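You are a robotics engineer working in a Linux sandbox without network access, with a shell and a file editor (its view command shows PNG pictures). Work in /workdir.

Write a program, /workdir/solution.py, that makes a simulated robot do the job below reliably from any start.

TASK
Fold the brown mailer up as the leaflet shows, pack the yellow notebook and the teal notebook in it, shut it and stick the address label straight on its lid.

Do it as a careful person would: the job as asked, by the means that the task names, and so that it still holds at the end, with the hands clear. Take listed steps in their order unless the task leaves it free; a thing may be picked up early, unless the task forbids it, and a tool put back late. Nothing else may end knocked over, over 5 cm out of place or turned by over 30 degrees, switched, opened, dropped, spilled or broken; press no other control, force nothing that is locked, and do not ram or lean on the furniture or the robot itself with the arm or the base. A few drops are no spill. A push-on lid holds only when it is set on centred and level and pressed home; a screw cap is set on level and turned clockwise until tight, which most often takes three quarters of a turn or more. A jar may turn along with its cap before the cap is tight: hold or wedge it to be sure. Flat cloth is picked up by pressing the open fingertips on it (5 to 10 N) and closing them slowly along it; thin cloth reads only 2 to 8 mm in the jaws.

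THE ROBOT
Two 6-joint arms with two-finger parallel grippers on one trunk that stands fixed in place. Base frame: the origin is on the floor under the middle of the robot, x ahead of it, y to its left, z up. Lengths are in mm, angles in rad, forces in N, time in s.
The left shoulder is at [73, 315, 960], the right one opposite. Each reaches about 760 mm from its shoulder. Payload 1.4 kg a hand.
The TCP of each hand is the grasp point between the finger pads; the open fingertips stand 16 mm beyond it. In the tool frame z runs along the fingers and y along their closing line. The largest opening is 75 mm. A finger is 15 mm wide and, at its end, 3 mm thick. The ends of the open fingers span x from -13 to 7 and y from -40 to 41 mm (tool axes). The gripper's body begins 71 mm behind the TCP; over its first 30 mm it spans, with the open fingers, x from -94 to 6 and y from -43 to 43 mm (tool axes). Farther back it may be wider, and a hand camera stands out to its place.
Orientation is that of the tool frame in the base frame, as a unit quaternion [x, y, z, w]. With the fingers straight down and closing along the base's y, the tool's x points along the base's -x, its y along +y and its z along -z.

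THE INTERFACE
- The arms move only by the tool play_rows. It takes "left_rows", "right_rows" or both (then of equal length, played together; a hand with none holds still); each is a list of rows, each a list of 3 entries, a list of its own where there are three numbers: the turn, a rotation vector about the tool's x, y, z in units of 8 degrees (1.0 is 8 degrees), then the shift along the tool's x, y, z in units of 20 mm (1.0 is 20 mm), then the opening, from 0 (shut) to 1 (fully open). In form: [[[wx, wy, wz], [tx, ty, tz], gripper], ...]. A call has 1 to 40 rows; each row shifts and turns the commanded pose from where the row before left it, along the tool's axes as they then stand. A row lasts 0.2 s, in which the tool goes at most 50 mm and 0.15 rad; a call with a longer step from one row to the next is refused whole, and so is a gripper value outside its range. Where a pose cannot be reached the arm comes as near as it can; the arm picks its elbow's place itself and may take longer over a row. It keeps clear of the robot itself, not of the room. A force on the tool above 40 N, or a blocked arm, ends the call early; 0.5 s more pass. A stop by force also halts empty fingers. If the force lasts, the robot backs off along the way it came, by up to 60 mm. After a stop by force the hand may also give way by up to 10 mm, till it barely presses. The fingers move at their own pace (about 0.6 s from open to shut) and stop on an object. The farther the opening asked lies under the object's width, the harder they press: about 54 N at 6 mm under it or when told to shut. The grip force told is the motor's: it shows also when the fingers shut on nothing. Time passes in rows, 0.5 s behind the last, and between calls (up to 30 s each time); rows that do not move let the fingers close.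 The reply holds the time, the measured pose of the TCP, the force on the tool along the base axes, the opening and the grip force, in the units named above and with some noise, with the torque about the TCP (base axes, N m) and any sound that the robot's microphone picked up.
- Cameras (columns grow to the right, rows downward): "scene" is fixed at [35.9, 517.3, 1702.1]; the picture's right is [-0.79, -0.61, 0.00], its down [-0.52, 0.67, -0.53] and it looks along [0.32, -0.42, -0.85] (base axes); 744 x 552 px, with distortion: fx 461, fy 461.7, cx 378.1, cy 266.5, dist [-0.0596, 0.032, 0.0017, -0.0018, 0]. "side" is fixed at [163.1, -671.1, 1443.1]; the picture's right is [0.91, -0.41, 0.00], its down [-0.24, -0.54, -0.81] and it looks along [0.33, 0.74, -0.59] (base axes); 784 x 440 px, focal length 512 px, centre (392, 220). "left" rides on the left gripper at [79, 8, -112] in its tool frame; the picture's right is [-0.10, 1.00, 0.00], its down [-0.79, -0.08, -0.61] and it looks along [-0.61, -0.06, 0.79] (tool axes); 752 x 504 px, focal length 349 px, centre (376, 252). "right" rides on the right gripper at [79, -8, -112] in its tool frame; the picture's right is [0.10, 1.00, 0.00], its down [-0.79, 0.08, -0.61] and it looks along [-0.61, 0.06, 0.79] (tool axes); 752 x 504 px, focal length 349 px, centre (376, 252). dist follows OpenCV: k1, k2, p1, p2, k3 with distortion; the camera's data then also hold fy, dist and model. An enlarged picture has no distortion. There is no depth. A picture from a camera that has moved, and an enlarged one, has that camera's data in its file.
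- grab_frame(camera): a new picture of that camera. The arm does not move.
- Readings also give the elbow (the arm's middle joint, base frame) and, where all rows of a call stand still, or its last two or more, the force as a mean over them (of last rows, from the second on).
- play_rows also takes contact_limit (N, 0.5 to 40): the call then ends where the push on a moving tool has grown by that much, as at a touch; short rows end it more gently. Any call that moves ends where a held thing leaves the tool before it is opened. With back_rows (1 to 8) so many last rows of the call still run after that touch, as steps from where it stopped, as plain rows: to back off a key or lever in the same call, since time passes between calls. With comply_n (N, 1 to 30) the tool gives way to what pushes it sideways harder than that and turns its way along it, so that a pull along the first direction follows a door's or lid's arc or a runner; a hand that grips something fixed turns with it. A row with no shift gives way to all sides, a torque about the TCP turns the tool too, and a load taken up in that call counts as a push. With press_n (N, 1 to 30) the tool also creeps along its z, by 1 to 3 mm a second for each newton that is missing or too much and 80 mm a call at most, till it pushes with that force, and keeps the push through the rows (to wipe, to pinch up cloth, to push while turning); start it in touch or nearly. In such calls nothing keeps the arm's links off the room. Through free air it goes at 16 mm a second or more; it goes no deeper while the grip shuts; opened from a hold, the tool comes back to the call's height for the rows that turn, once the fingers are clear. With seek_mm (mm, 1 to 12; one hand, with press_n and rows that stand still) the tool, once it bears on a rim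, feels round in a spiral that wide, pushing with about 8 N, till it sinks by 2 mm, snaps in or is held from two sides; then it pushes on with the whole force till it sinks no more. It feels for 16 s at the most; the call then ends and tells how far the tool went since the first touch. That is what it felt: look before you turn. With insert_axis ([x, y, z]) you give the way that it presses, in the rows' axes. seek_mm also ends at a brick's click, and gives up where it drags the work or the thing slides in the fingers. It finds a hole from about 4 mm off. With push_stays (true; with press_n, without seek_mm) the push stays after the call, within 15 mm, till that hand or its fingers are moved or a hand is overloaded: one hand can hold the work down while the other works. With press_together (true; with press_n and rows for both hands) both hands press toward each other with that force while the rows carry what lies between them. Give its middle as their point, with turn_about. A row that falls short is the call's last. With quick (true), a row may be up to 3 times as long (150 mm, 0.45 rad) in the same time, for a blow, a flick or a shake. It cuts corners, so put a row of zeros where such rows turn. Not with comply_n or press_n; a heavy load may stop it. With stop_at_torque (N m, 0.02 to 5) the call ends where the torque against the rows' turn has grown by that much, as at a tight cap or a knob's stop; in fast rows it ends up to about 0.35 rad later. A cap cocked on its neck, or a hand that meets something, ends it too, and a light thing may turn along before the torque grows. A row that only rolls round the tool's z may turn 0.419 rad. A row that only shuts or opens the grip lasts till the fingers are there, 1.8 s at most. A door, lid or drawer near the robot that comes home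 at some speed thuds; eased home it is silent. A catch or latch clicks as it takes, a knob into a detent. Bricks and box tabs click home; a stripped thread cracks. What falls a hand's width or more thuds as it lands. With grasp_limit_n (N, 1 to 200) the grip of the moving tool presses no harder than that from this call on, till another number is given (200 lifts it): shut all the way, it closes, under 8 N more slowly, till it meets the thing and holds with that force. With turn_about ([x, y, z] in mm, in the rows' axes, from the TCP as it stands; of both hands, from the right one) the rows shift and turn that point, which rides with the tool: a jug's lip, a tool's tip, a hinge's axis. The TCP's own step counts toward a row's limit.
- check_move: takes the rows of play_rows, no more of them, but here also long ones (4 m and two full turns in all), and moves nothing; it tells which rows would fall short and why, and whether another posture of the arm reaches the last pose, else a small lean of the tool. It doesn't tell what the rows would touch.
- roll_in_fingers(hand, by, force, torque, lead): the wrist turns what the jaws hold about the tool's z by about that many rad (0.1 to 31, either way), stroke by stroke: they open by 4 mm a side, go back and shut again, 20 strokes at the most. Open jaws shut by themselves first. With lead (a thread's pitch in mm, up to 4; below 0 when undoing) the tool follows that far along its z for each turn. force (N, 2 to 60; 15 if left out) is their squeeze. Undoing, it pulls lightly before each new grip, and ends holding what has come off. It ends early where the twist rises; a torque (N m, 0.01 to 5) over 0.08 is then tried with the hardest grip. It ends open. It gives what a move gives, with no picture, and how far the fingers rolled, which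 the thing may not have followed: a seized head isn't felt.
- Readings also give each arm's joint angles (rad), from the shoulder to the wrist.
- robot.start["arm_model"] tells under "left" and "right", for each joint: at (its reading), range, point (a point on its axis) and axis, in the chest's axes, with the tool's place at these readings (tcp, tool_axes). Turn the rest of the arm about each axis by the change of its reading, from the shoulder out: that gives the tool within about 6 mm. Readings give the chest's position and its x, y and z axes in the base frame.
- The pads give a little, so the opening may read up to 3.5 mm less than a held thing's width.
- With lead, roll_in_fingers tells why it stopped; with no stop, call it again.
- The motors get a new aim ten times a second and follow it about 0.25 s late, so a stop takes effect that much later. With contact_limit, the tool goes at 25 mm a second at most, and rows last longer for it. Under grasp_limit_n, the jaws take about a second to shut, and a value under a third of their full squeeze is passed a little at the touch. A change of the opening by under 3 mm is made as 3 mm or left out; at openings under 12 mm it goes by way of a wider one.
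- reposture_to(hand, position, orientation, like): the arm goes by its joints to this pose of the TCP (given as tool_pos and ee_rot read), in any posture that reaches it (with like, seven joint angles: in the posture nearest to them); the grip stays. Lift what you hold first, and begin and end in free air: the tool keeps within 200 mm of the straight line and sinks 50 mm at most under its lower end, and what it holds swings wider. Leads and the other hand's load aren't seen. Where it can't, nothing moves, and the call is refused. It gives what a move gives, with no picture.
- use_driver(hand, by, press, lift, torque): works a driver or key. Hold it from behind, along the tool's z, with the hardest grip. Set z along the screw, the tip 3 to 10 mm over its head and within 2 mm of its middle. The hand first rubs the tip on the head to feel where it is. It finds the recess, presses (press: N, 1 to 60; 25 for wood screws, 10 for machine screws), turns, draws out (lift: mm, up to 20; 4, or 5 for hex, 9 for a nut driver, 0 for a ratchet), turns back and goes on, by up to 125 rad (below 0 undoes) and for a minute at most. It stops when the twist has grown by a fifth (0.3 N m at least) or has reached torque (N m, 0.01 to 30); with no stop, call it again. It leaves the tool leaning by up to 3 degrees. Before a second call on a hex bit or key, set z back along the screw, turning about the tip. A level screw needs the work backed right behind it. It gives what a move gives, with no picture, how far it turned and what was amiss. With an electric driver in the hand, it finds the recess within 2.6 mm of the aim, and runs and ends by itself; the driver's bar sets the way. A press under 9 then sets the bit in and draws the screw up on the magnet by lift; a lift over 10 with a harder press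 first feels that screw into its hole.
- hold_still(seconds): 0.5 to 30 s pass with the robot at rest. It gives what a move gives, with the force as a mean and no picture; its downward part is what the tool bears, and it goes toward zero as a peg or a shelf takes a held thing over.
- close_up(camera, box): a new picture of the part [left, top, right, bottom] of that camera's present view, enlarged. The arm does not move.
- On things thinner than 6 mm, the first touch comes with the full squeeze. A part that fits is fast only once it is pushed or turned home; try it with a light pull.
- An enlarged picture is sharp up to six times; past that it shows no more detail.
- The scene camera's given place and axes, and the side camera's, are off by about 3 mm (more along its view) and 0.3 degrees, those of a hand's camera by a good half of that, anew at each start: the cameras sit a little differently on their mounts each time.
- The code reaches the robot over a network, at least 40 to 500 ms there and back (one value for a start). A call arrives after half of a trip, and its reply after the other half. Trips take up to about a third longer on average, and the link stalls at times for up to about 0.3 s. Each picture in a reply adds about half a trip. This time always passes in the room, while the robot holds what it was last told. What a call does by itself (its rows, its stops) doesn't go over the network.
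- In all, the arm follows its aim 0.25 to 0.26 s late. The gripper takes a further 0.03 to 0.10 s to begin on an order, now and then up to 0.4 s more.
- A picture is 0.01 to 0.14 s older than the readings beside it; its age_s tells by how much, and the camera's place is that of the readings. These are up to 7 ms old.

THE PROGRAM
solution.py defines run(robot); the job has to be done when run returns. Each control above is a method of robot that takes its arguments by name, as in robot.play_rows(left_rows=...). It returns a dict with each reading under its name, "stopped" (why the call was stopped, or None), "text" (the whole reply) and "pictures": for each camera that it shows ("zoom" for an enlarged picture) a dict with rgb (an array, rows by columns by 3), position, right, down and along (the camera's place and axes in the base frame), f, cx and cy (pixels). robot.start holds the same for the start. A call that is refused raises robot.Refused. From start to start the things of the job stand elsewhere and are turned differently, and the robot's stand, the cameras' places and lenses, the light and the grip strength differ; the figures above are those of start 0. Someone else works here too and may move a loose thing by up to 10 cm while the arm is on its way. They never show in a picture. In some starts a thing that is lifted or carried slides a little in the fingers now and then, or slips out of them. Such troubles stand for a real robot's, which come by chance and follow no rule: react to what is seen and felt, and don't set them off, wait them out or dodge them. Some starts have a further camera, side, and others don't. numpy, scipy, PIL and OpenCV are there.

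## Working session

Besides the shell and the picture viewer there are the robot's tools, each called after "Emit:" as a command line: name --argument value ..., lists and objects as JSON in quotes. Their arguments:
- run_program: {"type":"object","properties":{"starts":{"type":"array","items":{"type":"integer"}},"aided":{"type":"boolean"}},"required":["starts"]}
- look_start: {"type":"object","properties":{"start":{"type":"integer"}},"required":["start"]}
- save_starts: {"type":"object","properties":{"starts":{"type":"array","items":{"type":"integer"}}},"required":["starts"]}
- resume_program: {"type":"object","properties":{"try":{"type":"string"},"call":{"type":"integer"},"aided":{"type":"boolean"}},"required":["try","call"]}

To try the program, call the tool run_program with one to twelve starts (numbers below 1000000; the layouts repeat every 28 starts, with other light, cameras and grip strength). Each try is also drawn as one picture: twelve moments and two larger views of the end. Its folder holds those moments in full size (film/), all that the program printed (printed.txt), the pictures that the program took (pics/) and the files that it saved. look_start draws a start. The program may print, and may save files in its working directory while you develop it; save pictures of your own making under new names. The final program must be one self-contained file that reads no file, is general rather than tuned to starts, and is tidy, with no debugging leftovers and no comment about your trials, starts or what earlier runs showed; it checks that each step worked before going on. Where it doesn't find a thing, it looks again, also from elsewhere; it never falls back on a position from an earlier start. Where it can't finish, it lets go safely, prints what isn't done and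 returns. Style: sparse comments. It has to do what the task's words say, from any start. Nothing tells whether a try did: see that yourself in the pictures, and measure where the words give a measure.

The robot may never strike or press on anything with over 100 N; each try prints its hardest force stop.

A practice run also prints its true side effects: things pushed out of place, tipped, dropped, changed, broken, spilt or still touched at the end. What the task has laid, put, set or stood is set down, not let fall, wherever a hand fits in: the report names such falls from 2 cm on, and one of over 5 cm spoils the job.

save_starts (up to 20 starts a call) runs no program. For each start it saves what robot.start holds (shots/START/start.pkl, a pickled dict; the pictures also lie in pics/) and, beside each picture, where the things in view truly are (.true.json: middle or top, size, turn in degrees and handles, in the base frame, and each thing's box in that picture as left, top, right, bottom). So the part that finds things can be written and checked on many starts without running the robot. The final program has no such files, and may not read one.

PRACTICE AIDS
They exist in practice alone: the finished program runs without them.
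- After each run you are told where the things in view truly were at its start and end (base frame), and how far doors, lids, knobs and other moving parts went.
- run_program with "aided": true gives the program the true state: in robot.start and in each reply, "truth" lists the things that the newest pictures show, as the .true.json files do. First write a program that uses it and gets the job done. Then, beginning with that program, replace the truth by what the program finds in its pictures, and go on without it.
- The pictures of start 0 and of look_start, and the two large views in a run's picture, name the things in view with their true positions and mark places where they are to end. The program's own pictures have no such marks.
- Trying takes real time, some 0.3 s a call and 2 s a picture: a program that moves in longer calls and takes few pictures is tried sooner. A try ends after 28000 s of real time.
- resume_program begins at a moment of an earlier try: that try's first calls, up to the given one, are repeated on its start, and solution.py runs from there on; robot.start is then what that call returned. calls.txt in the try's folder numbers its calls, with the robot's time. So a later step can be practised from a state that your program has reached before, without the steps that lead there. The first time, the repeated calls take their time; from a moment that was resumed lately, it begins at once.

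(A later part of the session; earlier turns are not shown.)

```bash
cd /workdir && sed -n 330,630p job.py
```

```text
    def fold_ears(self, side):
        rig, hand, tag = self.rig, HANDS[side > 0], 'LR'[side > 0]
        holder = [-55, -20, 25, 26, 310]
        mate = rig.bodies(other(hand), station(self.frame(side), standing(tool(*holder[2:]), [*holder[:2], 1.5]), 0, -20 * Z))
        behind = {name: self.angles[name + tag] - 20 for name in ('bear', 'fear')}
        ears, mates = {}, [rig.bodies(hand, s) for s in (self.roll_way(side, 185, 5), self.wipe_way(side, 12, 5), self.roll_way(side, 120, 5))]
        for name in ('bear', 'fear'):
            make = lambda *x: [(self.ear_way(side, name, *x)(angle, 1.5), mate, self.card(name + tag, 'floor', back=self.angles['back'])) for angle in (148, behind[name], 40, 100)]
            found = rig.choose(hand, make, [135, 28, 212, 0.1] if name == 'bear' else [130, 22, 208, 0.3], [25, 9, 16, 0.2])
            ears[name] = self.ear_way(side, name, *found)
            mates += [rig.bodies(hand, ears[name](angle, 1.5)) for angle in (148, 90)]
        rig.park(hand)
        card = self.card('floor', back=self.angles['back'])
        if self.angles['outer' + 'RL'[side > 0]] < 80:
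            card += self.card('floor', back=92, lid=self.angles['lid'] + 8)
        self.hold(other(hand), self.frame(side), [(m, card) for m in mates], holder, [20, 20, 50, 12, 45], np.array([2.5, 0, -18]))
        for name, ear in ears.items():
            rig.travel(hand, ear(behind[name], 0, 45)[0], 0)
            rig.go(hand, ear(behind[name]), *[ear(angle, 1.1) for angle in np.linspace(behind[name] + 20, 145, 10)], step=9, rest=1)
            rig.wait(5)
            self.note('ear', hand)  #DEV
            rig.go(hand, ear(125, 0.5), ear(100, 0), ear(100, 0, 55), step=15)
            self.angles[name + tag] = 85
            self.update()
        self.look()
        assert min(self.angles['fear' + tag], self.angles['bear' + tag]) > 75  #DEV

    def straighten(self, side):
        """Pushes the long walls upright, so that their ears don't stand in the way of the side wall."""
        rig, hand, now = self.rig, HANDS[side > 0], self.angles
        mate = rig.bodies(other(hand))
        for name, point, before, after, force, toward in (
                ('front', (62, -99), dict(front=now['front'] - 16), dict(front=91), 3.5, 90),
                ('tuck', (55, 262), dict(back=now['back'] - 5), dict(back=92, lid=now['lid'] + 8), 0.8, 90)):
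            way = lambda R, *push, **angles: self.touch(side, name, point, R, *push, **angles)
            moments = ((0, 30, before), (force, 0, after), (0, 0, before))
            make = lambda *x: [(way(tool(*x), *push, **angles), mate, card_solids(self.B, {**now, **angles}, [name])) for *push, angles in moments]
            R = tool(*rig.choose(hand, make, [toward, 20, 240], [70, 20, 80]))
            rig.travel(hand, way(R, 0, 30, **before)[0], 0)
            rig.go(hand, way(R, **before), way(R, force, **after), step=7, rest=4)
            self.note('straight', hand)  #DEV
            rig.go(hand, way(R, **before), way(R, 0, 30, **before), step=10)
        self.look()

    def raise_side(self, side):
        rig, hand = self.rig, HANDS[side > 0]
        for _ in range(4):
            frame = self.frame(side) @ SIDE
            rig[hand].tip = TIP - 37.5 * side * Y
            self.pry(hand, self.prier(frame, 101, 40, 8, 8), (14, 38), 1.7)
            rig[hand].tip = TIP
            self.look()
            start, _ = self.edge(frame, 'inner' + 'LR'[side > 0], [199.2 * side, 0, 0])
            if start > 5:
                break
        else:
            raise Stuck('a side flap does not come up')
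        way = self.flap_way(side, np.clip(101 * np.sin(np.radians(start)) - 3, 4, 15))
        rig.go(hand, way(start, 0, 0, [0, 15, 30]), way(start, 0, 0, [0, 15, 0]), way(start, 0), step=10)
        self.note('under', hand, other(hand))  #DEV
        self.sweep(hand, frame, way, start, 90, 1.8, 4, step=20)
        self.snap((60 * side, 0, 40), 130)  #DEV
        assert self.now()['outer' + 'LR'[side > 0]] > 70 or 'Fake' in str(rig.robot.r)  #DEV

    def roll_side(self, side):
        rig, hand, clicks = self.rig, HANDS[side > 0], self.rig.clicks
        rig.go(hand, *[self.roll_way(side, *moment) for moment in ((90, 2), (120, 2.7), (150, 3), (170, 3, -0.5), (180, 3, -1))], step=7, rest=1)
        self.note('rolled', hand)  #DEV
        rig.go(hand, *[self.wipe_way(side, height, 3) for height in (52, 44, 34, 22, 12)], self.wipe_way(side, 12, 1), step=6, rest=1)
        self.note('wiped', hand)  #DEV
        rig.jaws(hand, 0, grasp_limit_n=25)
        for tilt, force in ((0, 0), (0, -3), (6, 0), (12, 5), (12, 12)):
            rig.go(hand, (self.wipe_way(side, 12, 0, -9, tilt)[0], 0, -force * Z), rest=3)
            self.note(f'tilt {tilt} {force}', hand)  #DEV
        rig.go(hand, (self.wipe_way(side, 12, 0, -9)[0], 0, 0 * Z))
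        rig.jaws(hand, 0.5, grasp_limit_n=200)
        ridge = lambda height, force=0: station(self.frame(side) @ SIDE, standing(tool(180, 33, 0), [4, -3.4, height]), 0, -force * Z)
        rig.go(hand, ridge(62)[0], step=14)
        rig.jaws(hand, 0)
        rig.go(hand, ridge(50), ridge(49.5, 14), rest=8)
        self.note('ridge', hand)  #DEV
        rig.go(hand, ridge(50), ridge(100), step=15)
        self.lift(other(hand), height=70)
        self.look()
        return rig.clicks > clicks

    def pack(self, name):
        """Stands a notebook in the mailer and lowers it along the front finger."""
        rig, hand, arm, book = self.rig, 'left', self.rig['left'], self.books[name]
        floor = 1.5 + 8 * (2 - len(self.books))
        grip = lambda slant: at(tool(0, slant, 180), [0, 0, 23])
        leaning = lambda angle, rise=0, back=56: self.B @ pose(rot(X * np.radians(angle)), [0, back, floor + 3 + rise]) @ pose(None, 47 * Z)

        def ladder(slant, angle, lean, depth, width, away=0 * Z):
            R = rot(X * np.radians(lean)) @ grip(slant)[:3, :3]
            T = at(R, apply(inv(self.B) @ leaning(angle), [0, -3.5, 47]) + away, TIP - depth * unit(rot(Y * np.radians(slant)).T @ Z) - width / 2 * Y)
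            return station(self.B, T, width / 75)

        rungs = ((40, 40, 24, 14), (42, 36, 22, 30), (55, 22, 20, 50), (68, 13, 15, 60), (80, 10, 8, 62), (80, 8, 8, 62, [0, -7, 0]), (80, 8, 8, 62, [0, -7, 70]))
        del rig.things[name]
        make = lambda slant: [((T @ grip(slant), 0.4, 0 * Z), self.card('floor')) for T in (up(105) @ book, book, leaning(40, 60, 45))] + [(ladder(slant, *r), []) for r in rungs[2:5]]
        _, (slant,) = rig.either(make, [20], [20], [hand])
        G = grip(slant)
        rig.travel(hand, up(45) @ book @ G, 0.45)
        rig.go(hand, book @ G, rest=2)
        rig.jaws(hand, 0, grasp_limit_n=40)
        self.note('gripped', hand)  #DEV
        arm.load = [(BOOK, inv(G))]
        rig.go(hand, up(30) @ book @ G, up(105) @ book @ G, step=15)
        rig.travel(hand, leaning(40, 60, 45) @ G, 0)
        self.note('above', hand)  #DEV
        rig.go(hand, leaning(40, 6, 50) @ G, leaning(40) @ G, rest=2)
        self.snap((0, 0, 40), 200, ('scene',))  #DEV
        arm.load = []
        for r in rungs:
            rig.go(hand, ladder(slant, *r), step=10, grasp_limit_n=200)
            self.note(f'rung {r[0]} ' + self.told(name), hand)  #DEV
        del self.books[name]
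        rig.park(hand)
        self.look()

    def clasp(self, side, name, point, heading, opening, back=0, **angles):
        """The station with a panel between the jaws; heading is the fingers' direction in the flat blank."""
        P = panel_poses(np.eye(4), {**self.seen_from(side), **angles})[name]
        way = rot(Z * np.radians(heading))
        return station(self.frame(side), P @ at(aim(way @ X, way @ Y), np.array([*point, 0]) - back * way @ X), opening)

    def pin(self, side, stations):
        """The hand from the other side presses on the notebooks."""
        hand, card = HANDS[side > 0], self.card('floor', back=self.angles['back'])
        self.rig.park(hand)
        mates = [(self.rig.bodies(hand, s), card) for s in stations]
        self.hold(other(hand), self.frame(side), mates, [-42, -10, 55, 34, 290], [15, 15, 35, 14, 45], np.array([2.5, 1, -13]), 15.5)

    def twist(self, hand, way, start, most):
        """Takes a flap of the lid between the jaws and turns it in."""
        rig = self.rig
        rig.travel(hand, way(start, 0.6, 45)[0], 0.6)
        rig.go(hand, way(start, 0.6), rest=2)
        rig.jaws(hand, 0, grasp_limit_n=45)
        self.note('gripped', hand)  #DEV
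        rig.go(hand, *[way(angle, 0) for angle in np.linspace(start, most, 9)], rest=12)
        self.note('twisted', hand)  #DEV
        rig.go(hand, *[way(angle, 0) for angle in np.linspace(most, 0.57 * most, 4)])
        rig.jaws(hand, 0.35, grasp_limit_n=200)
        rig.go(hand, way(0.57 * most, 0.35, 45))

    def nip(self, side, name, crease, outward, heading, leans, length, gap, force):
        """Wipes a half-folded flap on toward the lid and squeezes it to a gap there, so that it springs back less."""
        rig, hand, turn = self.rig, HANDS[side > 0], rot(Z * np.radians(heading))
        P = panel_poses(np.eye(4), self.angles)['lid']

        def way(ahead, high, push=0, behind=2.0, lean=leans[-1]):
            R = rot(X * np.radians(max(0, lean - self.angles['lid']))) @ P[:3, :3] @ aim(turn @ X, turn @ Y)
            T = at(R, apply(P, np.r_[crease, ahead] + (high + 3) * outward), TIP - (ahead + behind) / 2 * Y * np.sign(R[1, 1]))
            return station(self.frame(side), T, (ahead + behind) / 75, -push * force * np.round(P[:3, :3] @ outward))

        def arc(angle, push, behind):
            _, high, ahead = length * radial(angle)[0] - 10 * radial(max(angle, leans[0] + 7))[0]
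            return way(ahead, high + 2, push, behind, np.interp(angle, [60, 105], leans))

        start = self.angles[name]
        T, opening, _ = arc(start, 0, 14)
        rig.travel(hand, pose(None, 22 * self.frame(side)[:3, :3] @ P[:3, :3] @ outward) @ T, opening)
        for part in (np.linspace(start, 105, 7), (118, 130, 142)):
            pushes = [min(1, (angle - start) / 15, 1.05 * radial(angle)[0][2] + (angle < 90)) for angle in part]
            rig.go(hand, *[arc(angle, push, np.interp(angle, [90, 105, 120], [14, 7, 2])) for angle, push in zip(part, pushes)], step=5, turn=0.08)
            self.note('arc', hand)  #DEV
        rig.go(hand, way(19, 4 - length, 0.45), way(19, -length, 0.2), step=4, rest=1)
        self.note('wiped', hand)  #DEV
        rig.go(hand, way(gap, -length, 0.1), step=2, grasp_limit_n=35)
        rig.wait(9)
        self.note('nipped', hand)  #DEV
        rig.go(hand, way(length + 9, -length + 4, 0, 4), step=4, grasp_limit_n=200)
        rig.go(hand, way(length + 9, 25, 0, 8))

    def fold_wing(self, side):
        hand, name = HANDS[side > 0], 'wing' + 'LR'[side > 0]
        way = lambda angle, *rest: self.clasp(side, 'wingR', (110, 192), 226, *rest, wingR=angle)
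        self.pin(side, [way(112, 0)] + [self.tuck_way(angle, 0) for angle in (88, 60) if side > 0])
        self.twist(hand, way, self.angles[name], 112)
        self.angles[name] = 60
        self.update()
        self.nip(side, name, (87.3, 182), X, 214, (0, 0), 39, 19, 4.5)
        self.angles[name] = 90
        self.update()
        if side < 0:
            self.lift(other(hand), height=70)
        self.look()

    def tuck_way(self, angle, *rest):
        return self.clasp(1, 'tuck', (25, 255), 232, *rest, tuck=angle, lid=np.interp(angle, [0, 50, 88], [self.angles['lid'], 7, -7]))

    def fold_tuck(self):
        self.twist('right', self.tuck_way, self.angles['tuck'], 88)
        self.angles.update(tuck=48, lid=3)
        self.update()
        self.lift('left', height=70)
        self.rig.park('left')
        self.look()

    def nip_tuck(self):
        self.nip(1, 'tuck', (10, 232), Y, 232, (60, 12), 43, 2, 6)
        self.angles['tuck'] = 104
        self.look()

    def shut(self):
        """Two fingertips astride the lid's front crease bear down on it, which doesn't push the mailer away."""
        rig, hand = self.rig, 'right'

        def way(angle, force=0, rise=0):
            ridge = apply(panel_poses(np.eye(4), {**self.angles, 'lid': angle})['lid'], [5, 232, 0])
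            behind, ahead = np.interp(angle, [5, 35, 55, 70], [4, 13, 20, 23]), np.interp(angle, [5, 35, 55, 70, 85], [24, 15, 8, 5, 14])
            low = np.interp(angle, [5, 35, 55, 70, 80, 90], [5, 13, 11, 6.5, 2.5, -1.5])
            R = tool(180, np.interp(angle, [10, 70], [38, 20]), 0)
            R = rot(X * np.radians(np.interp(angle, [5, 25], [10, 0]))) @ R
            return station(self.B, standing(R, ridge + [0, (behind - ahead) / 2, rise - low], (behind + ahead) / 75), (behind + ahead) / 75, -force * Z)

        start = self.angles['lid']
        rig.travel(hand, *way(start, 0, 30)[:2])
        rig.go(hand, way(start), way(start, 4), step=8)
        for part in np.array_split(np.linspace(start, 92, 19)[1:], 6):
            rig.go(hand, *[way(angle, np.interp(angle, [25, 50], [4, 3])) for angle in part], step=6, rest=1)
            self.note(f'lid {part[-1]:.0f}', hand)  #DEV
        self.snap((0, 0, 60), 170)  #DEV
        for force in (6, 12):
            rig.go(hand, way(92, force), rest=5)
            self.note(f'press {force}', hand)  #DEV
        rig.wait(8)
        rig.go(hand, way(92), way(92, 0, 15), way(92, 0, 70), step=6)
        self.note('off', hand)  #DEV
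        self.angles['lid'] = 90
        rig.park(hand)
        self.look()
        rig.wait(20)
        self.note('later')  #DEV

    def label_grip(self, pitch, slant, camera, back=0.0):
        """The tool with the label's overhanging end between the jaws, in the label's frame."""
        return pose(None, -31 * Y) @ pose(rot(-X * np.radians(pitch)), [0, 0, 0]) @ at(rot(Z * np.radians(slant)) @ aim(Y, camera * X), -back * Y)

    def on_lid(self):
        return self.B @ pose(None, [0, 1.75, 49.5])

    def take_label(self):
        rig, hand, L, lid = self.rig, 'right', self.label, self.on_lid()

        def make(pitch, slant, lay):
            G = lambda *back: self.label_grip(pitch, slant, 1, *back)
            stations = [(L @ G(), 0.48), (L @ G(30), 0.48), (L @ pose(None, [0, -25, 45]) @ G(), 0)]
            stations += [(lid @ pose(None, shift) @ self.label_grip(lay, slant, 1), 0) for shift in ([0, 0, 6], [0, 20, 60], [0, -30, 10])]
            return [((T, opening, 0 * Z), []) for T, opening in stations]

        _, (pitch, slant, lay) = rig.either(make, [30, -15, 35], [30, 25, 20], [hand])
        G = lambda *back: self.label_grip(pitch, slant, 1, *back)
        rig.travel(hand, L @ G(30), 0.48)
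        rig.go(hand, L @ G(), step=8, rest=2)
        self.snap_at(L[:3, 3], 90)  #DEV
        rig.jaws(hand, 0, grasp_limit_n=25)
        self.note('gripped ' + self.told_label(), hand)  #DEV
        self.snap_at(L[:3, 3], 90)  #DEV
        for shift in ([0, -3, 12], [0, -12, 30], [0, -20, 55], [0, -25, 80]):
            rig.go(hand, L @ pose(None, shift) @ G(), step=6, rest=1)
            self.note('peel ' + self.told_label(), hand)  #DEV
            self.snap_at(L[:3, 3] + 20 * Z, 110, ('side',))  #DEV
        self.grip = slant, lay

    def stick_label(self):
        rig, hand, lid, (slant, lay) = self.rig, 'right', self.on_lid(), self.grip
        way = lambda y, z, opening=0: (lid @ pose(None, [0, y, z]) @ self.label_grip(lay, slant, 1), opening, 0 * Z)
        reach = lambda z: 73.5 - np.sqrt(73.5 ** 2 - z ** 2)
        rig.travel(hand, way(reach(50), 85)[0], 0, pace=0.6)
        self.note('above ' + self.told_label(), hand)  #DEV
        self.snap((0, 0, 80), 110, ('scene', 'side', 'left', 'right'))  #DEV
        for z in (50, 35, 20, 5):
            rig.go(hand, way(reach(z), z), step=6, rest=1)
            self.note(f'down {z} ' + self.told_label(), hand)  #DEV
            self.snap((0, 0, 60), 100, ('side',))  #DEV
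        mates = [(rig.bodies(hand, s), []) for s in (way(0, 5), way(0, 12, 0.25), way(-35, 12, 0.25))]
        self.hold('left', lid, mates, [-5, 18, 0, 25, 300], [8, 8, 60, 15, 60], np.array([0, 0, -5.]), 0)
        self.note('held ' + self.told_label(), hand, 'left')  #DEV
        rig.go(hand, way(0, 9, 0.2), rest=3, grasp_limit_n=200)
        self.snap((0, 0, 60), 100)  #DEV
        for y in (-10, -20, -35):
            rig.go(hand, way(y, 9, 0.2), step=4, rest=1)
            self.note(f'back {y} ' + self.told_label(), hand)  #DEV
        self.snap((0, 0, 60), 100)  #DEV
        rig.park(hand)
        T = inv(lid) @ rig['left'].goal
        for y in (0, -20, -38):
            rig.go('left', (lid @ pose(None, (y - 18) * Y) @ T, 0, -4 * Z), step=6)
            self.note(f'wipe {y} ' + self.told_label(), 'left')  #DEV
        self.lift('left')
        rig.park('left')
        self.snap((0, 0, 60), 100)  #DEV
        self.note('end ' + str(rig.robot.truth['address label']))  #DEV
```

```bash
cd /workdir && cat dev.py st.py off.py mk.py tt.py ut.py show.py n.sh lg.py
```

```text
import pickle, time, io, base64, zlib, traceback
_out=[]
def print(*a): _out.append(' '.join(str(x) for x in a))
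class Log:
    def __init__(s,robot):
        s.r=robot; s.start=robot.start; s.Refused=robot.Refused; s.n=0; s.truth={}; s.fresh=set(); s.log=[('start',{},s.strip(robot.start))]
    def strip(s,r):
        s.fresh={t['name'] for t in r.get('truth',[])}
        for t in r.get('truth',[]): s.truth[t['name']]=t
        d={k:v for k,v in r.items() if k!='pictures'}
        d['pictures']={c:{k:v for k,v in p.items() if k!='rgb'} for c,p in r.get('pictures',{}).items()}
        return d
    def __getattr__(s,n):
        f=getattr(s.r,n)
        def g(**k):
            r=f(**k); s.n+=1
            for l in r.get('text','').split('\n'):
                if 'out of reach' in l or 'sound' in l or 'stopped' in l or 'heard' in l or 'click' in l: print(f'  [{s.n}]',l[:12],'..',l[-110:])
            s.log.append((n,k,s.strip(r))); return r
        return g
def freeze(obj):
    class P(pickle.Pickler):
        def persistent_id(s,o):
            if isinstance(o,Log): return 'robot'
            if isinstance(o,type) and globals().get(o.__name__) is o and o is not Rot: return 'c'+o.__name__
            if isinstance(o,np.ndarray) and o.size>150000: return 'big'
    b=io.BytesIO(); P(b,4).dump(obj); return zlib.compress(b.getvalue())
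def thaw(data,robot):
    class U(pickle.Unpickler):
        def persistent_load(s,p): return robot if p=='robot' else None if p=='big' else globals()[p[1:]]
    return U(io.BytesIO(zlib.decompress(data))).load()
SHORT={'front wall':'front','back wall':'back','lid':'lid','tuck flap':'tuck'}
for _s,_t in (('right','R'),('left','L')):
    SHORT.update({_s+' '+a:b+_t for a,b in (('front ear','fear'),('back ear','bear'),('outer wall','outer'),('wall top','top'),('inner wall','inner'),('lid wing','wing'))})
def true_state(truth,fresh=None):
    m=truth['brown mailer']; A={}; P=[[0,0,0]]; Q=[m['centre']]
    for k,t in truth.items():
        if k[13:] in SHORT: A[SHORT[k[13:]]]=t['now']
    for k,t in truth.items():
        n=SHORT.get(k[13:])
        if n and PANELS[n][0]=='floor' and (fresh is None or k in fresh): P.append(PANELS[n][1]); Q.append(t['pivot'])
    P,Q=np.array(P,float),np.array(Q,float); y0=np.radians(m['yaw'])
    x,_=solve(lambda x:(apply(flat_pose(*x),P)-Q)[:,:2].ravel(),[*m['centre'][:2],y0],[.1,.1,.001],(np.r_[m['centre'][:2],y0],[9,9,.015]),scale=1)
    return flat_pose(*x),A
def felt(a):
    links=a.links(a.q); tip=apply(links[-1]@a.tool,TIP)
    J=np.array([np.cross(T[:3,:3]@ax,tip-apply(T,p))/1000 for T,ax,p in zip(links,a.axes,a.points)])
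    tau=a.STIFF*(a.ik(a.cmd)[0]-a.q-a.DRAG*a.way); w=1/(a.STIFF*a.DRAG)
    return np.linalg.lstsq(J*w[:,None],tau*w,rcond=None)[0]
class Dev(Job):
    G=np.eye(4); CAMS=('scene','side')
    def note(s,tag,*hands):
        r=s.rig.robot; rep=s.rig.reply; t=f"{tag} #{r.n} t={rep['t']:.0f}"
        if 'brown mailer' in r.truth:
            B,A=true_state(r.truth,r.fresh); B=s.G@B; m=r.truth['brown mailer']
            t+=f" B=({B[0,3]:.1f},{B[1,3]:.1f},{np.degrees(yaw_of(B)):.1f}"+(f" z{m['centre'][2]:.0f} t{m['tilt']}" if m['tilt'] or m['centre'][2]>762 else '')+") "
            old=s.__dict__.setdefault('said',{})
            t+=' '.join(f'{k}={v:.0f}' for k,v in A.items() if abs(v-old.get(k,0))>.9); old.update({k:v for k,v in A.items() if abs(v-old.get(k,0))>.9})
        for h in hands:
            a=s.rig[h]; R=s.B[:3,:3]
            e=(apply(a.true(),TIP)-apply(a.goal,TIP))@R if a.goal is not None else None
            t+=f" |{h[0]} e={e} F={felt(a)@R} w={a.width:.0f}"
        print(t)
    def now(s):
        r=s.rig.robot
        if 'Fake' not in str(type(r.r)):
            B,A=true_state(r.truth,r.fresh); s.B=s.G@B; s.angles.update(A); s.update()
        return s.angles
    def snap(s,p=(0,30,30),size=260,cams=('scene','side')):
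        for c in cams:
            if c in s.eyes.fixed or c in HANDS: s.eyes.shoot(c,apply(s.B,p),size)
    def fake_look(s):
        s.snap(size=330,cams=s.CAMS); r=s.rig.robot
        B,A=true_state(r.truth,r.fresh); s.B=s.G@B; s.angles.update(A); s.update()
    def told(s,name):
        t=s.rig.robot.truth.get(name+' notebook'); return f"{apply(inv(s.B)@s.G,t['centre'])} tilt{t['tilt']}"
    def snap_at(s,p,size,cams=('scene','side')): s.snap(apply(inv(s.B),p),size,cams)
    def told_label(s):
        t=s.rig.robot.truth['address label']; return f"L{np.array(t['centre'])} yaw{t['yaw']} tilt{t['tilt']}"
    def fake_label(s):
        t=s.rig.robot.truth['address label']; s.label=s.G@pose(rot(Z*np.radians(t['yaw'])),t['centre'])
        s.rig.things['feeder']=[(block((-60,60),(-9,99),(-75,0)),s.label),(block((-50,50),(-19,-9),(-10,0)),s.label)]
    def fake_books(s):
        T=s.rig.robot.truth; h=T['sample holder']; R=rot(Z*np.radians(h['yaw']+90))
        s.books={n:s.G@pose(R,T[n+' notebook']['centre']) for n in ('teal','yellow')}
        s.rig.things['holder']=[(block((-60,60),(-52,52),(-16,17)),s.G@pose(R,h['centre']))]
        for n,B in s.books.items(): s.rig.things[n]=[(BOOK,B)]
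    def fake_survey(s):
        r=s.rig.robot; s.snap(size=600); T=r.truth; s.G=s.B@inv(true_state(T)[0])
        f=lambda t:s.G@pose(rot(Z*np.radians(t['yaw'])),t['centre'])
        if 'sample holder' in T: s.rig.things['holder']=[(block((-52,52),(-60,60),(-16,17)),f(T['sample holder'])),(block((-35,35),(-73,73),(-8,86)),f(T['sample holder']))]
        if 'address label' in T: s.rig.things['feeder']=[(block((-60,60),(-45,100),(-75,1)),f(T['address label']))]
        s.update()
_shoot=Eyes.shoot
def shoot(eyes,camera,*a,**k):
    v=_shoot(eyes,camera,*a,**k); r=eyes.robot
    SHOTS.append(dict(n=r.n,camera=camera,T=v.T,gain=v.gain,q={h:(eyes.rig[h].q,eyes.rig[h].width,eyes.rig[h].errors) for h in HANDS},truth=dict(r.truth),fresh=r.fresh))
    return v
SHOTS=[]; Eyes.shoot=shoot
def run(robot):
    robot=Log(robot); job=None
    try:
        if STATE:
            job,robot.n,robot.truth,done=thaw(base64.b64decode(STATE),robot); job.rig.take(robot.start); robot.strip(robot.start)
        else: job,done=Dev(robot),[]
        for step in STEPS[STEPS.index(done[-1])+1 if done else 0:]:
            print('==',step); t=time.time(); eval('job.'+step+('' if '(' in step else '()')); done.append(step)
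            job.rig.take(robot.hold_still(seconds=.5)); job.note(f'done {time.time()-t:.0f}s')
            open(f'ck_{len(done)}_{robot.n}.pkl','wb').write(freeze((job,robot.n,robot.truth,done)))
    except Exception: print(traceback.format_exc()[-900:])
    finally:
        pickle.dump(robot.log,open('log.pkl','wb')); pickle.dump((SHOTS,job and job.G),open('shots.pkl','wb')); open('notes.txt','w').write('\n'.join(_out)+'\n')
STEPS=['calibrate','fake_survey','sides','pry_front','fold_back','fold_front','turn(400,35,-90)','fold_ears(1)','straighten(1)','raise_side(1)','roll_side(1)',
'fold_ears(-1)','raise_side(-1)','roll_side(-1)','turn(400,0,-90)','fake_books',"pack('teal')","pack('yellow')",'fold_wing(-1)','fold_wing(1)','fold_tuck','nip_tuck','again','shut','fake_label','take_label','stick_label']
FAKE=[]
Dev.again=lambda s:s.angles['tuck']<95 and s.nip_tuck()
"""off.py steps.py [run# [start] ck#] : dry run from a checkpoint"""
import sys,os,pickle,glob,json,mk,builtins
ck=mk.find(sys.argv[2:]) if __name__=='__main__' else None
from draw import *
exec(mk.source(sys.argv[1] if __name__=='__main__' else 'st.py',ck)); print=builtins.print
FAKE=globals().get('FAKE',[])
Arm.bent=lambda a:a.goal if a.goal is not None else a.true()
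class Fake:
    Refused=Exception
    def __init__(s,start): s.start=start; s.r=dict(start,stopped=None,text=''); s.r.pop('truth',None); s.T={}
    def play_rows(s,**k):
        r=s.r=dict(s.r)
        for h in HANDS:
            T=s.T.setdefault(h,Chain(h).fk(np.delete(r[h+'_joint angles'],2)))
            for w,t,g in k.get(h+'_rows',[]):
                if np.linalg.norm(t)*20>50.01 or np.linalg.norm(w)*np.radians(8)>.1501: print('  !! ROW TOO LONG',h)
                T=T@pose(rot(np.radians(8)*np.array(w)),20*np.array(t)); r[h+'_gripper_width']=75*g
            s.T[h]=T; r[h+'_joint angles']=np.insert(PL[h][0] if h in PL else Chain(h).ik(T)[0],2,0)
        r['t']+=.7+.2*len(k.get('left_rows') or k.get('right_rows')); return r
    def hold_still(s,**k): return s.r
JOB=[]; PL={}; CM={}; WORST={}; BAD={}; FILM=[]
_drive=Rig.drive
def drive(rig,plans,*a,**k):
    for h in HANDS: PL.setdefault(h,(rig[h].q,rig[h].grip))
    for i in range(len(next(iter(plans.values())))):
        for h in plans: PL[h]=plans[h][i][:2]
        S={h:rig.body(h,*PL[h]) for h in HANDS}
        for h in plans: CM[h]=rig[h].command(plans[h][i][0],plans[h][i][2],0)
        C={h:hand_solids(rig[h],CM.get(h,rig[h].cmd),PL[h][1],whole=True) for h in HANDS}
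        v={'hands':(gap(S['left'],S['right']),10),'cmd hands':(gap(C['left'],C['right']),5),'cmd stand':(min(gap(C[h][:17],STAND) for h in plans),5),'cmd margin':(min(100*rig[h].margin(CM[h]) for h in plans),2)}
        for h in plans:
            v.update({f'{h} {n}':(gap(S[h][:17],p),10) for n,p in rig.things.items() if n!='mailer'})
            v.update({h+' table':(lowest(S[h])-760,-.5),h+' slack':(100*rig[h].slack(rig[h].true(PL[h][0]+rig[h].sag(PL[h][0]))),8)})
        if JOB and JOB[0].angles['back']>60: v.update({h+' lid':(gap(S[h][:17],card_solids(JOB[0].B,JOB[0].angles,[k for k in PANELS if k not in ('lid','tuck','wingL','wingR')])),3) for h in plans})
        for n,(x,lim) in v.items():
            if x<lim:
                if x<WORST.get(n,99): BAD[n]=(S,rig.things.get('mailer',[]))
                WORST[n]=round(float(min(x,WORST.get(n,99))),1)
    return _drive(rig,plans,*a,**k)
Rig.drive=drive
def note(s,tag,*h):
    if WORST: print(tag,'!!',WORST); WORST.clear()
    if tag!='end': FILM.append((tag,{h:s.rig.body(h) for h in HANDS},s.rig.things['mailer'],s.B))
def shot(tag,S,M,B,view): return draw([(S['left'][:17]+S['left'][20:],(200,120,90)),(S['right'][:17]+S['right'][20:],(110,190,110)),(M,(110,160,215))],B,view,title=tag)
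Dev.now=lambda s:s.angles; Dev.note=note; Dev.snap=lambda *a,**k:None; Dev.look=Dev.fake_look=lambda s,*a,**k:(s.angles.update(FAKE.pop(0) if FAKE else {}),s.update())
def why(rig,hand,station,mate,card):
    a=rig[hand]; T=inv(a.stand(a.errors))@station[0]; q=a.ik(T)[0]-a.errors[:6]; m=np.minimum(q-a.LO,a.HI-q)
    real,told=rig.bodies(hand,station)
    v={f'j{m.argmin()+1}':100*m.min(),'reach':100*(q[2]-.55) if a.ik(T)[1]<0 else -31-a.ik(T)[1]}
    v.update({n:gap(real[:17]+real[20:],p) for n,p in rig.things.items() if n!='mailer'})
    v.update(mate=gap(real[:17]+real[20:],mate[0]),cmdmate=gap(told[:19],mate[1][:19]),cmdstand=gap(told[:17],STAND),self=gap(told[:13],told[17:20]),table=lowest(real[8:17])-755,
        twist=200*(.42-np.linalg.norm(rotvec(real[8][1][:3,:3].T@told[8][1][:3,:3]))))
    for c in card: v['card '+[k for k in CARD if CARD[k].corners.shape==c[0].corners.shape and np.allclose(CARD[k].corners,c[0].corners)][0]]=5+2*gap(real[:17],[c])
    return {k:round(float(x)) for k,x in v.items() if x<12}
_fit=Mover.fit
def fit(rig,hand,make,best,spread):
    mark,x=_fit(rig,hand,make,best,spread)
    w=[why(rig,hand,*m) for m in make(*x)]
    if any(w): print('    why',w)
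    return mark,x
Mover.fit=fit
def revive(ck):
    d=os.path.dirname(ck); n=int(ck[:-4].split('_')[-1]); L=pickle.load(open(d+'/log.pkl','rb'))
    robot=Log(Fake(L[0][2])); job,_,robot.truth,done=thaw(open(ck,'rb').read(),robot); robot.r.__init__(job.rig.reply); PL.clear(); CM.clear()
    robot.r.T={h:job.rig[h].cmd for h in HANDS}
    JOB[:]=[job]; return job,done
if __name__=='__main__':
    job,done=revive(ck)
    for step in STEPS[STEPS.index(done[-1])+1:]:
        t=time.time(); eval('job.'+step+('' if '(' in step else '()')); job.note('end'); print('==',step,f"{time.time()-t:.1f}s cpu, t={job.rig.reply['t']:.0f}")
    V=eval(os.environ.get('V','[(-60,25),(0,0),(-90,89)]'))
    if 'F' in os.environ: sheet([shot(*f,v) for f in eval('FILM['+os.environ['F']+']') for v in V],max(3,len(V)) if len(V)>1 else 4)
    elif BAD: sheet([shot(n,*b,job.B,v) for n,b in list(BAD.items())[:3] for v in V])
"""mk.py steps.py [run# [start] ck#]  -> solution.py"""
import sys,glob,base64
SRC='core model vis arm solid plan track sight job'.split()
def source(steps,ck=None):
    st=base64.b64encode(open(ck,'rb').read()).decode() if ck else ''
    return ''.join(open(f'/workdir/{f}.py').read() for f in SRC+['dev'])+open(steps).read()+f'\nSTATE={st!r}\n'
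def find(args):
    if not args: return None
    run=f'runs/{int(args[0]):03d}_'+(f'start{args[1]}' if len(args)>2 else '*')
    return glob.glob(f'{run}/ck_{args[-1]}_*.pkl')[0]
if __name__=='__main__':
    ck=find(sys.argv[2:]); open('solution.py','w').write(source(sys.argv[1],ck))
    if ck: print('try',ck.split('/')[1],'call',ck[:-4].split('_')[-1])
"""helpers: views + truth from a run's shots"""
import sys; _a=sys.argv; sys.argv=_a[:1]
from off import *
sys.argv=_a
import ut
def load(run):
    d=glob.glob(f'/workdir/runs/{run}*')[0]; S,G=pickle.load(open(d+'/shots.pkl','rb')); L=pickle.load(open(d+'/log.pkl','rb'))
    fs=[f for f in sorted(glob.glob(d+'/pics/*.png'),key=lambda f:int(f.split('/')[-1].split('_')[0])) if '/000_' not in f]
    for s,f in zip(S,fs): s['file']=f
    return S,G,Mover(Fake(L[0][2]))
def view_of(s,rig):
    v=View(ut.loadpic(s['file']),s['gain']); v.told=v.T; v.T=s['T']; v.camera=s['camera']
    for h in HANDS: rig[h].q,rig[h].width,rig[h].errors=s['q'][h]
    v.hide([part for h in HANDS for part in rig.body(h,opening=rig[h].width/75)[:9 if h==v.camera else None]]); return v
def state_of(s,G):
    B,A=true_state(s['truth'],s['fresh']); B=G@B
    return np.r_[B[:2,3],np.degrees(yaw_of(B)),[A.get(n,0) for n in NAMES[1:]]]
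def overlay(t,state=None,W=600):
    ims=[]
    for k,v,poses,(panel,Q,across,uv,step) in t.edges(t.state if state is None else state):
        im=np.clip(255*(v.rgb/255)**.8,0,255).astype(np.uint8); im[v.hidden>0]//=2; m,sh=steps_in_colour(v,uv,step,2.5)
        f=W/max(v.w,v.h/.74); im=cv2.resize(im,None,fx=f,fy=f,interpolation=cv2.INTER_AREA)
        for p,a,b in zip(uv,m,sh): cv2.circle(im,np.int32((p+.5)*f*16-8),18,(0,200,0) if b>.13 and abs(a)<1.5 else (255,0,0),-1,shift=4)
        o=np.zeros((int(W*.74)+1,W+1,3),np.uint8); o[:im.shape[0],:im.shape[1]]=im; ims.append(o)
    return ims
KEYS=['x','y','yaw']+NAMES[1:]
def diff(a,b,lim=1.5): return ' '.join(f'{k}{d:+.1f}' for k,d in zip(KEYS,a-b) if abs(d)>lim or k in KEYS[:3])
import json,glob,pickle,numpy as np,cv2
np.set_printoptions(precision=1,suppress=True,linewidth=200)
def loadpic(path):
    p=json.load(open(path[:-4]+'.json'))
    p={k:(np.array(v,float) if isinstance(v,list) else v) for k,v in p.items()}
    p['rgb']=cv2.imread(path)[:,:,::-1].copy()
    return p
def start(n): return pickle.load(open(f'/workdir/shots/{n}/start.pkl','rb'))
def truth(n):
    th={}
    for f in glob.glob(f'/workdir/shots/{n}/pics/*.true.json'):
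        for t in json.load(open(f))['things']: th[t['name']]=t
    return th
def project(p,X):
    X=np.asarray(X,float)-p['position']
    z=X@p['along']; x=X@p['right']/z; y=X@p['down']/z
    if 'dist' in p:
        k1,k2,p1,p2,k3=p['dist']; r2=x*x+y*y; g=1+k1*r2+k2*r2*r2+k3*r2**3
        x,y=x*g+2*p1*x*y+p2*(r2+2*x*x), y*g+p1*(r2+2*y*y)+2*p2*x*y
    uv=np.stack([p['f']*x+p['cx'],p.get('fy',p['f'])*y+p['cy']],-1)
    uv[z<=0]=-1e4
    return uv
def ortho(p,o,ex,ey,w,h):
    u,v=np.meshgrid(np.arange(w),np.arange(h))
    X=np.array(o)+u[...,None]*np.array(ex)+v[...,None]*np.array(ey)
    uv=project(p,X).astype(np.float32)
    return cv2.remap(p['rgb'],uv[...,0],uv[...,1],cv2.INTER_CUBIC)
def save(n,im): cv2.imwrite('/workdir/v/'+n,np.ascontiguousarray(im[:,:,::-1]))
def grid(ims,c):
    ims=list(ims)
    while len(ims)%c: ims.append(ims[0]*0)
    return np.vstack([np.hstack(ims[i:i+c]) for i in range(0,len(ims),c)])
def plot(xs,ys,cols=None,title='',size=(330,250),line=False):
    im=np.full((size[1],size[0],3),255,np.uint8); xs=np.asarray(xs,float); ys=np.asarray(ys,float)
    x0,x1,y0,y1=xs.min(),xs.max()+1e-9,ys.min(),ys.max()+1e-9
    pts=np.c_[45+(xs-x0)/(x1-x0)*(size[0]-55),size[1]-25-(ys-y0)/(y1-y0)*(size[1]-50)].astype(int)
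    for i,p in enumerate(pts): cv2.circle(im,p,3,(0,0,0) if cols is None else ((255,0,0) if cols[i]>0 else (0,0,255)),-1)
    if line: cv2.polylines(im,[pts],False,(100,100,100))
    for t,p in ((title,(60,14)),('%.2f'%y1,(0,28)),('%.2f'%y0,(0,size[1]-22)),('%.2f'%x0,(40,size[1]-5)),('%.2f'%x1,(size[0]-45,size[1]-5))): cv2.putText(im,t,p,0,.45,(0,0,0))
    return im
import sys,glob,cv2,numpy as np
from ut import grid
run=sorted(glob.glob('/workdir/runs/%s*'%(sys.argv[1] if sys.argv[1]!='l' else '')))[-1]
fs=[f for f in sorted(glob.glob(run+'/pics/*.png')) if '/000_' not in f]
if len(sys.argv)>2: fs=eval('fs['+sys.argv[2]+']') if ':' in sys.argv[2] else [fs[int(i)] for i in sys.argv[2].split(',')]
c=int(sys.argv[3]) if len(sys.argv)>3 else 3
W=int(sys.argv[4]) if len(sys.argv)>4 else 560
ims=[]
for f in fs:
    im=cv2.imread(f); im=(255*(im/255)**.75).astype(np.uint8); k=min(W/im.shape[1],W*.74/im.shape[0]); im=cv2.resize(im,None,fx=k,fy=k,interpolation=cv2.INTER_AREA)
    o=np.zeros((int(W*.74)+1,W+1,3),np.uint8); o[:im.shape[0],:im.shape[1]]=im; cv2.putText(o,f.split('/')[-1][:-4],(5,18),0,.6,(0,0,255),2); ims.append(o)
cv2.imwrite('/workdir/v/a.jpg',grid(ims,c)); print(run,len(fs))
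for d in $(ls -d /workdir/runs/$(ls /workdir/runs | tail -1 | cut -c1-3)_*); do echo "## $d"; python3 - $d/notes.txt <<'P'
import sys,re
last=None
for l in open(sys.argv[1]):
    l=re.sub(r' t=\d+','',l.rstrip()); m=re.search(r'B=\([^)]*\)',l)
    if m:
        if m[0]==last: l=l.replace(m[0],'')
        last=m[0]
    print(re.sub(r' +',' ',l).replace('[ ','['))
P
done
"""lg.py run# a b hand [tipy]: per call tip position in the blank frame"""
import sys,glob,pickle,numpy as np
sys.argv,args=sys.argv[:1],sys.argv[1:]
from off import *
d=sorted(glob.glob(f'runs/{args[0]}*'))[-1]; L=pickle.load(open(d+'/log.pkl','rb'))
ck=sorted(glob.glob(d+'/ck_*.pkl'),key=lambda f:int(f[:-4].split('_')[-1]))[-1]
job,n,truth,done=thaw(open(ck,'rb').read(),None); n0=int(open(d+'/solution.py').read().count('zzzz'))
import re,base64
st=re.search(r"STATE='(.*)'",open(d+'/solution.py').read())[1]
n0=thaw(base64.b64decode(st),None)[1] if st else 0
a=job.rig[args[3]]; tip=np.array([0,float(args[4]) if len(args)>4 else 0,16]); T={}; old={}
for i,(name,k,r) in enumerate(L):
    for t in r.get('truth',[]): T[t['name']]=t
    if a.hand+'_joint angles' in r: a.update(r)
    if int(args[1])<=i+n0<=int(args[2]) and name=='play_rows':
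        B,A=true_state({**truth,**T},{t['name'] for t in r.get('truth',[])}); B=job.G@B
        print(i+n0,len(k.get(a.hand+'_rows',[])),apply(inv(B)@a.true(),tip),'F',a.force@B[:3,:3],'w',a.width,{k:round(v) for k,v in A.items() if abs(v-old.get(k,v))>.9}); old=A
```

```bash
cd /workdir && ls runs | tail -14; for r in 052 057; do echo "#### $r"; sed -E 's/ t=[0-9]+//; s/ +/ /g; s/\[ /[/g; s/\|[lr] e=\[[^]]*\] F=\[[^]]*\]//g' runs/${r}_*/notes.txt | grep -v '^sweep' | cut -c1-170 | head -70; done
```

```text
049_start19
050_start19
051_start19
052_start19
053_start19
054_start19
055_start19
056_start19
057_start19
058_start19
059_start19
060_start19
061_start19
062_start19
#### 052
== fold_back
fit left [-0.2 -33.3 94. 50. 7. ] 12.6
pried #69 B=(404.4,119.2,162.7) lid=5 back=5  w=75
let go #70 B=(404.4,119.2,162.7) lid=0 back=-0
pried #73 B=(404.4,119.2,162.7) tuck=1  w=75
let go #74 B=(404.4,119.2,162.7) 
pried #81 B=(404.4,119.6,162.9) lid=6 back=5  w=75
let go #82 B=(404.4,119.6,162.9) lid=0 back=-0
pried #85 B=(404.6,119.6,162.9) lid=16 back=23 tuck=3  w=75
let go #86 B=(404.6,119.6,162.9) lid=3 back=6 tuck=1
under #90 B=(404.6,119.6,162.9)  w=0  w=0
slid #96 B=(404.6,119.6,162.9) lid=6 back=134  w=0  w=0
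over #104 B=(404.8,120.0,162.6) bearR=-25 back=145  w=0  w=0
done 139s #109 B=(404.8,120.0,162.6) lid=5 back=86
== fold_front
fit right [41.5 5.4 192.1 32.4 -0.4] 20.0
touch #115 B=(404.8,120.0,162.6) bearR=-11  w=0  w=0
over #129 B=(404.8,120.0,162.4) fearR=-27 front=146 fearL=-27  w=0  w=0
done 50s #134 B=(404.7,119.9,162.3) fearR=-12 back=85 front=87 fearL=-12
== turn(400,35,-90)
fit left [27.1 -11.5 19.4 13. ] 3.2
fit right [-51.1 25. 13. 15.4] -20.4
fit left [0.4 -5.1 7.2 4.4] 20.0
gripped #138 B=(404.6,119.8,162.2) back=84 front=92 bearL=-11  w=3
fit left [23.7 -7.5 -7.4 5.9] 20.0
gripped #147 B=(400.8,56.0,-117.1) back=82 front=93  w=3
done 50s #154 B=(401.1,35.0,-90.2) front=87
== fold_ears(1)
fit right [147.9 33.7 218.9 0.2] 20.0
fit right [146.3 18.3 228. -0. ] 20.0
fit left [-42.1 -20.4 34.5 20.7 311.4] 20.0
ear #160 B=(401.2,35.0,-90.2) bearR=147 back=79  w=0
ear #164 B=(401.4,34.8,-90.1) fearR=145 bearR=86 front=81  w=0
done 62s #168 B=(401.4,34.8,-90.1) fearR=84
== raise_side(1)
pried #172 B=(405.0,37.4,-87.7 z765 t2) outerR=1 outerL=2  w=75
let go #173 B=(407.4,39.6,-86.2) back=81
pried #176 B=(407.6,39.6,-86.0) outerR=25 topR=13 innerR=12 back=79  w=75
let go #177 B=(407.6,39.6,-86.0) outerR=10 topR=1 innerR=1
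under #181 B=(407.8,39.6,-86.0)  w=0  w=0
done 46s #188 B=(407.8,39.6,-86.0) 
== roll_side(1)
roll 90 #189 B=(407.8,39.6,-86.0) outerR=88 topR=6 innerR=5  w=52
roll 120 #190 B=(407.8,39.6,-86.0) fearR=106 bearR=104 outerR=93 topR=17 innerR=12  w=52
roll 150 #191 B=(407.8,39.6,-86.0) topR=50  w=52
roll 170 #192 B=(407.8,39.6,-86.0) topR=67 innerR=15  w=52
roll 180 #193 B=(407.8,39.6,-86.0) fearR=106 bearR=103 innerR=21  w=52
wipe 0 #196 B=(407.8,39.6,-86.0) topR=66 innerR=25  w=51
wipe 15 #197 B=(407.8,39.6,-86.0) fearR=103 bearR=101 topR=60 innerR=44  w=52
wipe 35 #198 B=(407.8,39.6,-86.0) fearR=96 bearR=96 outerR=91 topR=62 innerR=64 back=81  w=35
 [199] stopped in r .. stopped in row 3 (right hand): the held thing left the tool; the commanded pose is now the measured one
wipe 55 #199 B=(407.8,39.6,-86.0) fearR=94 bearR=94 topR=61 innerR=80 |r e=None F=[-0.1 -0.4 1.5] w=27
wipe 70 #200 B=(407.8,39.8,-85.9) fearR=93 bearR=93 innerR=95 back=82  w=20
shut #203 B=(407.8,40.4,-85.9) fearR=90 bearR=90 outerR=90 topR=66 innerR=113 front=83  w=9
done 33s #209 B=(407.4,26.6,-87.2 z794 t12) fearR=88 bearR=87 outerR=76 topR=37 innerR=84 front=87 outerL=4 topL=3
#### 057
== roll_side(1)
rolled #198 B=(404.5,34.7,-88.7) fearR=90 bearR=90 outerR=90 topR=89 innerR=11  w=52
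wiped #199 B=(404.5,34.7,-88.7) outerR=89 topR=98 innerR=54  w=29
tilt 0 0 #201 B=(404.5,34.7,-88.7) outerR=90 topR=71 innerR=101  w=14
tilt 0 -3 #202 B=(404.5,34.7,-88.7) innerR=110  w=9
tilt 6 0 #203 B=(405.2,34.5,-88.5) topR=74 innerR=107  w=10
 [204] heard: click .. heard: click, click
tilt 12 5 #204 B=(405.1,34.6,-88.3) topR=80 innerR=100  w=12
tilt 12 12 #205 B=(405.1,34.6,-88.3)  w=13
ridge #210 B=(405.1,34.6,-88.3) topR=87 innerR=92 front=88  w=0
done 50s #215 B=(405.1,34.6,-88.3) outerR=89
== fold_ears(-1)
fit left [120.2 27.2 201.4 0.1] 17.1
fit left [116.4 26.7 211.7 0.4] 20.0
fit right [-49.6 -16.7 66.2 27.7 287.8] 16.3
ear #222 B=(405.2,34.8,-88.4) back=89 bearL=150  w=0
ear #226 B=(405.2,35.0,-88.4) fearL=150 bearL=88  w=0
done 83s #230 B=(405.2,35.0,-88.4) fearL=88
== raise_side(-1)
pried #234 B=(405.4,35.3,-88.4) outerL=5 topL=9 innerL=9  w=75
let go #235 B=(405.4,35.3,-88.4) outerL=1 topL=1 innerL=1
pried #238 B=(405.4,35.3,-88.4) outerL=28 topL=14 innerL=12  w=75
let go #239 B=(405.4,35.3,-88.4) outerL=11 topL=1 innerL=1
under #243 B=(405.4,35.3,-88.4)  w=0  w=0
done 65s #250 B=(405.5,35.4,-88.4) 
== roll_side(-1)
rolled #251 B=(405.5,35.4,-88.4) fearL=90 outerL=90 bearL=90 topL=84 innerL=11  w=52
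wiped #252 B=(405.5,35.6,-88.3) topL=99 innerL=52  w=28
tilt 0 0 #254 B=(405.5,35.6,-88.3) topL=79 innerL=86  w=18
tilt 0 -3 #255 B=(405.4,35.5,-88.5) topL=70 innerL=110  w=9
tilt 6 0 #256 B=(405.9,35.5,-88.8) topL=74 innerL=106  w=10
 [257] heard: click .. heard: click, click
tilt 12 5 #257 B=(406.2,35.5,-88.5) topL=80 innerL=100  w=12
tilt 12 12 #258 B=(406.2,35.5,-88.5)  w=13
ridge #263 B=(406.2,35.5,-88.5) front=89 topL=86 innerL=93  w=0
done 51s #268 B=(406.1,35.7,-88.7) outerL=89
== turn(400,0,-90)
fit left [-2.4 -2.3 -1.3 4.3] 20.0
gripped #272 B=(406.0,35.6,-88.9) front=92  w=3
done 29s #279 B=(400.8,0.3,-89.3) 
== fake_books
done 1s #280 B=(400.8,0.3,-89.3) 
== pack('teal')
fit left [20.] 20.0
gripped #283 B=(400.6,0.3,-89.4)  w=7
above #285 B=(400.6,0.3,-89.4)  w=7
rung 40 [10. 23.9 38.5] tilt132 #288 B=(400.5,-0.2,-89.2)  w=15
rung 42 [10. 21.9 37.5] tilt135 #289 B=(400.5,-0.2,-89.2)  w=30
rung 55 [8.9 17.9 26.5] tilt152 #290 B=(401.0,0.2,-89.3)  w=50
rung 68 [7.9 12.9 5.5] tilt180 #291 B=(401.7,0.2,-89.3)  w=60
rung 80 [7.9 12.9 5.5] tilt180 #292 B=(401.7,0.2,-89.3)  w=63
rung 80 [7.9 11.9 5.5] tilt180 #293 B=(400.3,0.6,-89.1) front=90  w=63
rung 80 [7.9 11.9 5.5] tilt180 #294 B=(399.4,0.7,-89.1)  w=63
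done 41s #298 B=(399.5,0.6,-89.1) 
== pack('yellow')
fit left [20.] 20.0
gripped #301 B=(399.8,0.5,-88.9)  w=7
above #303 B=(399.5,0.6,-89.0)  w=7
rung 40 [7.4 25.2 46.5] tilt131 #306 B=(399.4,0.7,-89.1)  w=15
rung 42 [6.4 24.2 44.5] tilt135 #307 B=(399.4,0.7,-89.1)  w=30
rung 55 [6.3 18.2 34.5] tilt151 #308 B=(399.4,0.6,-89.1)  w=50
rung 68 [5.2 13.3 12.5] tilt180 #309 B=(399.6,0.6,-89.2)  w=60
rung 80 [5.2 13.3 12.5] tilt180 #310 B=(399.6,0.6,-89.2)  w=63
rung 80 [5.2 13.3 12.5] tilt180 #311 B=(399.6,0.6,-89.2)  w=63
rung 80 [5.2 13.3 12.5] tilt180 #312 B=(399.5,0.6,-89.0)  w=63
done 37s #316 B=(399.8,0.6,-89.3) 
== fold_wing(1)
fit right [224.] 19.2
gripped #319 B=(399.4,0.7,-89.1)  w=2
twist 30 #320 B=(428.0,13.1,-105.3 z763 t1) wingR=13 back=90  w=2
```

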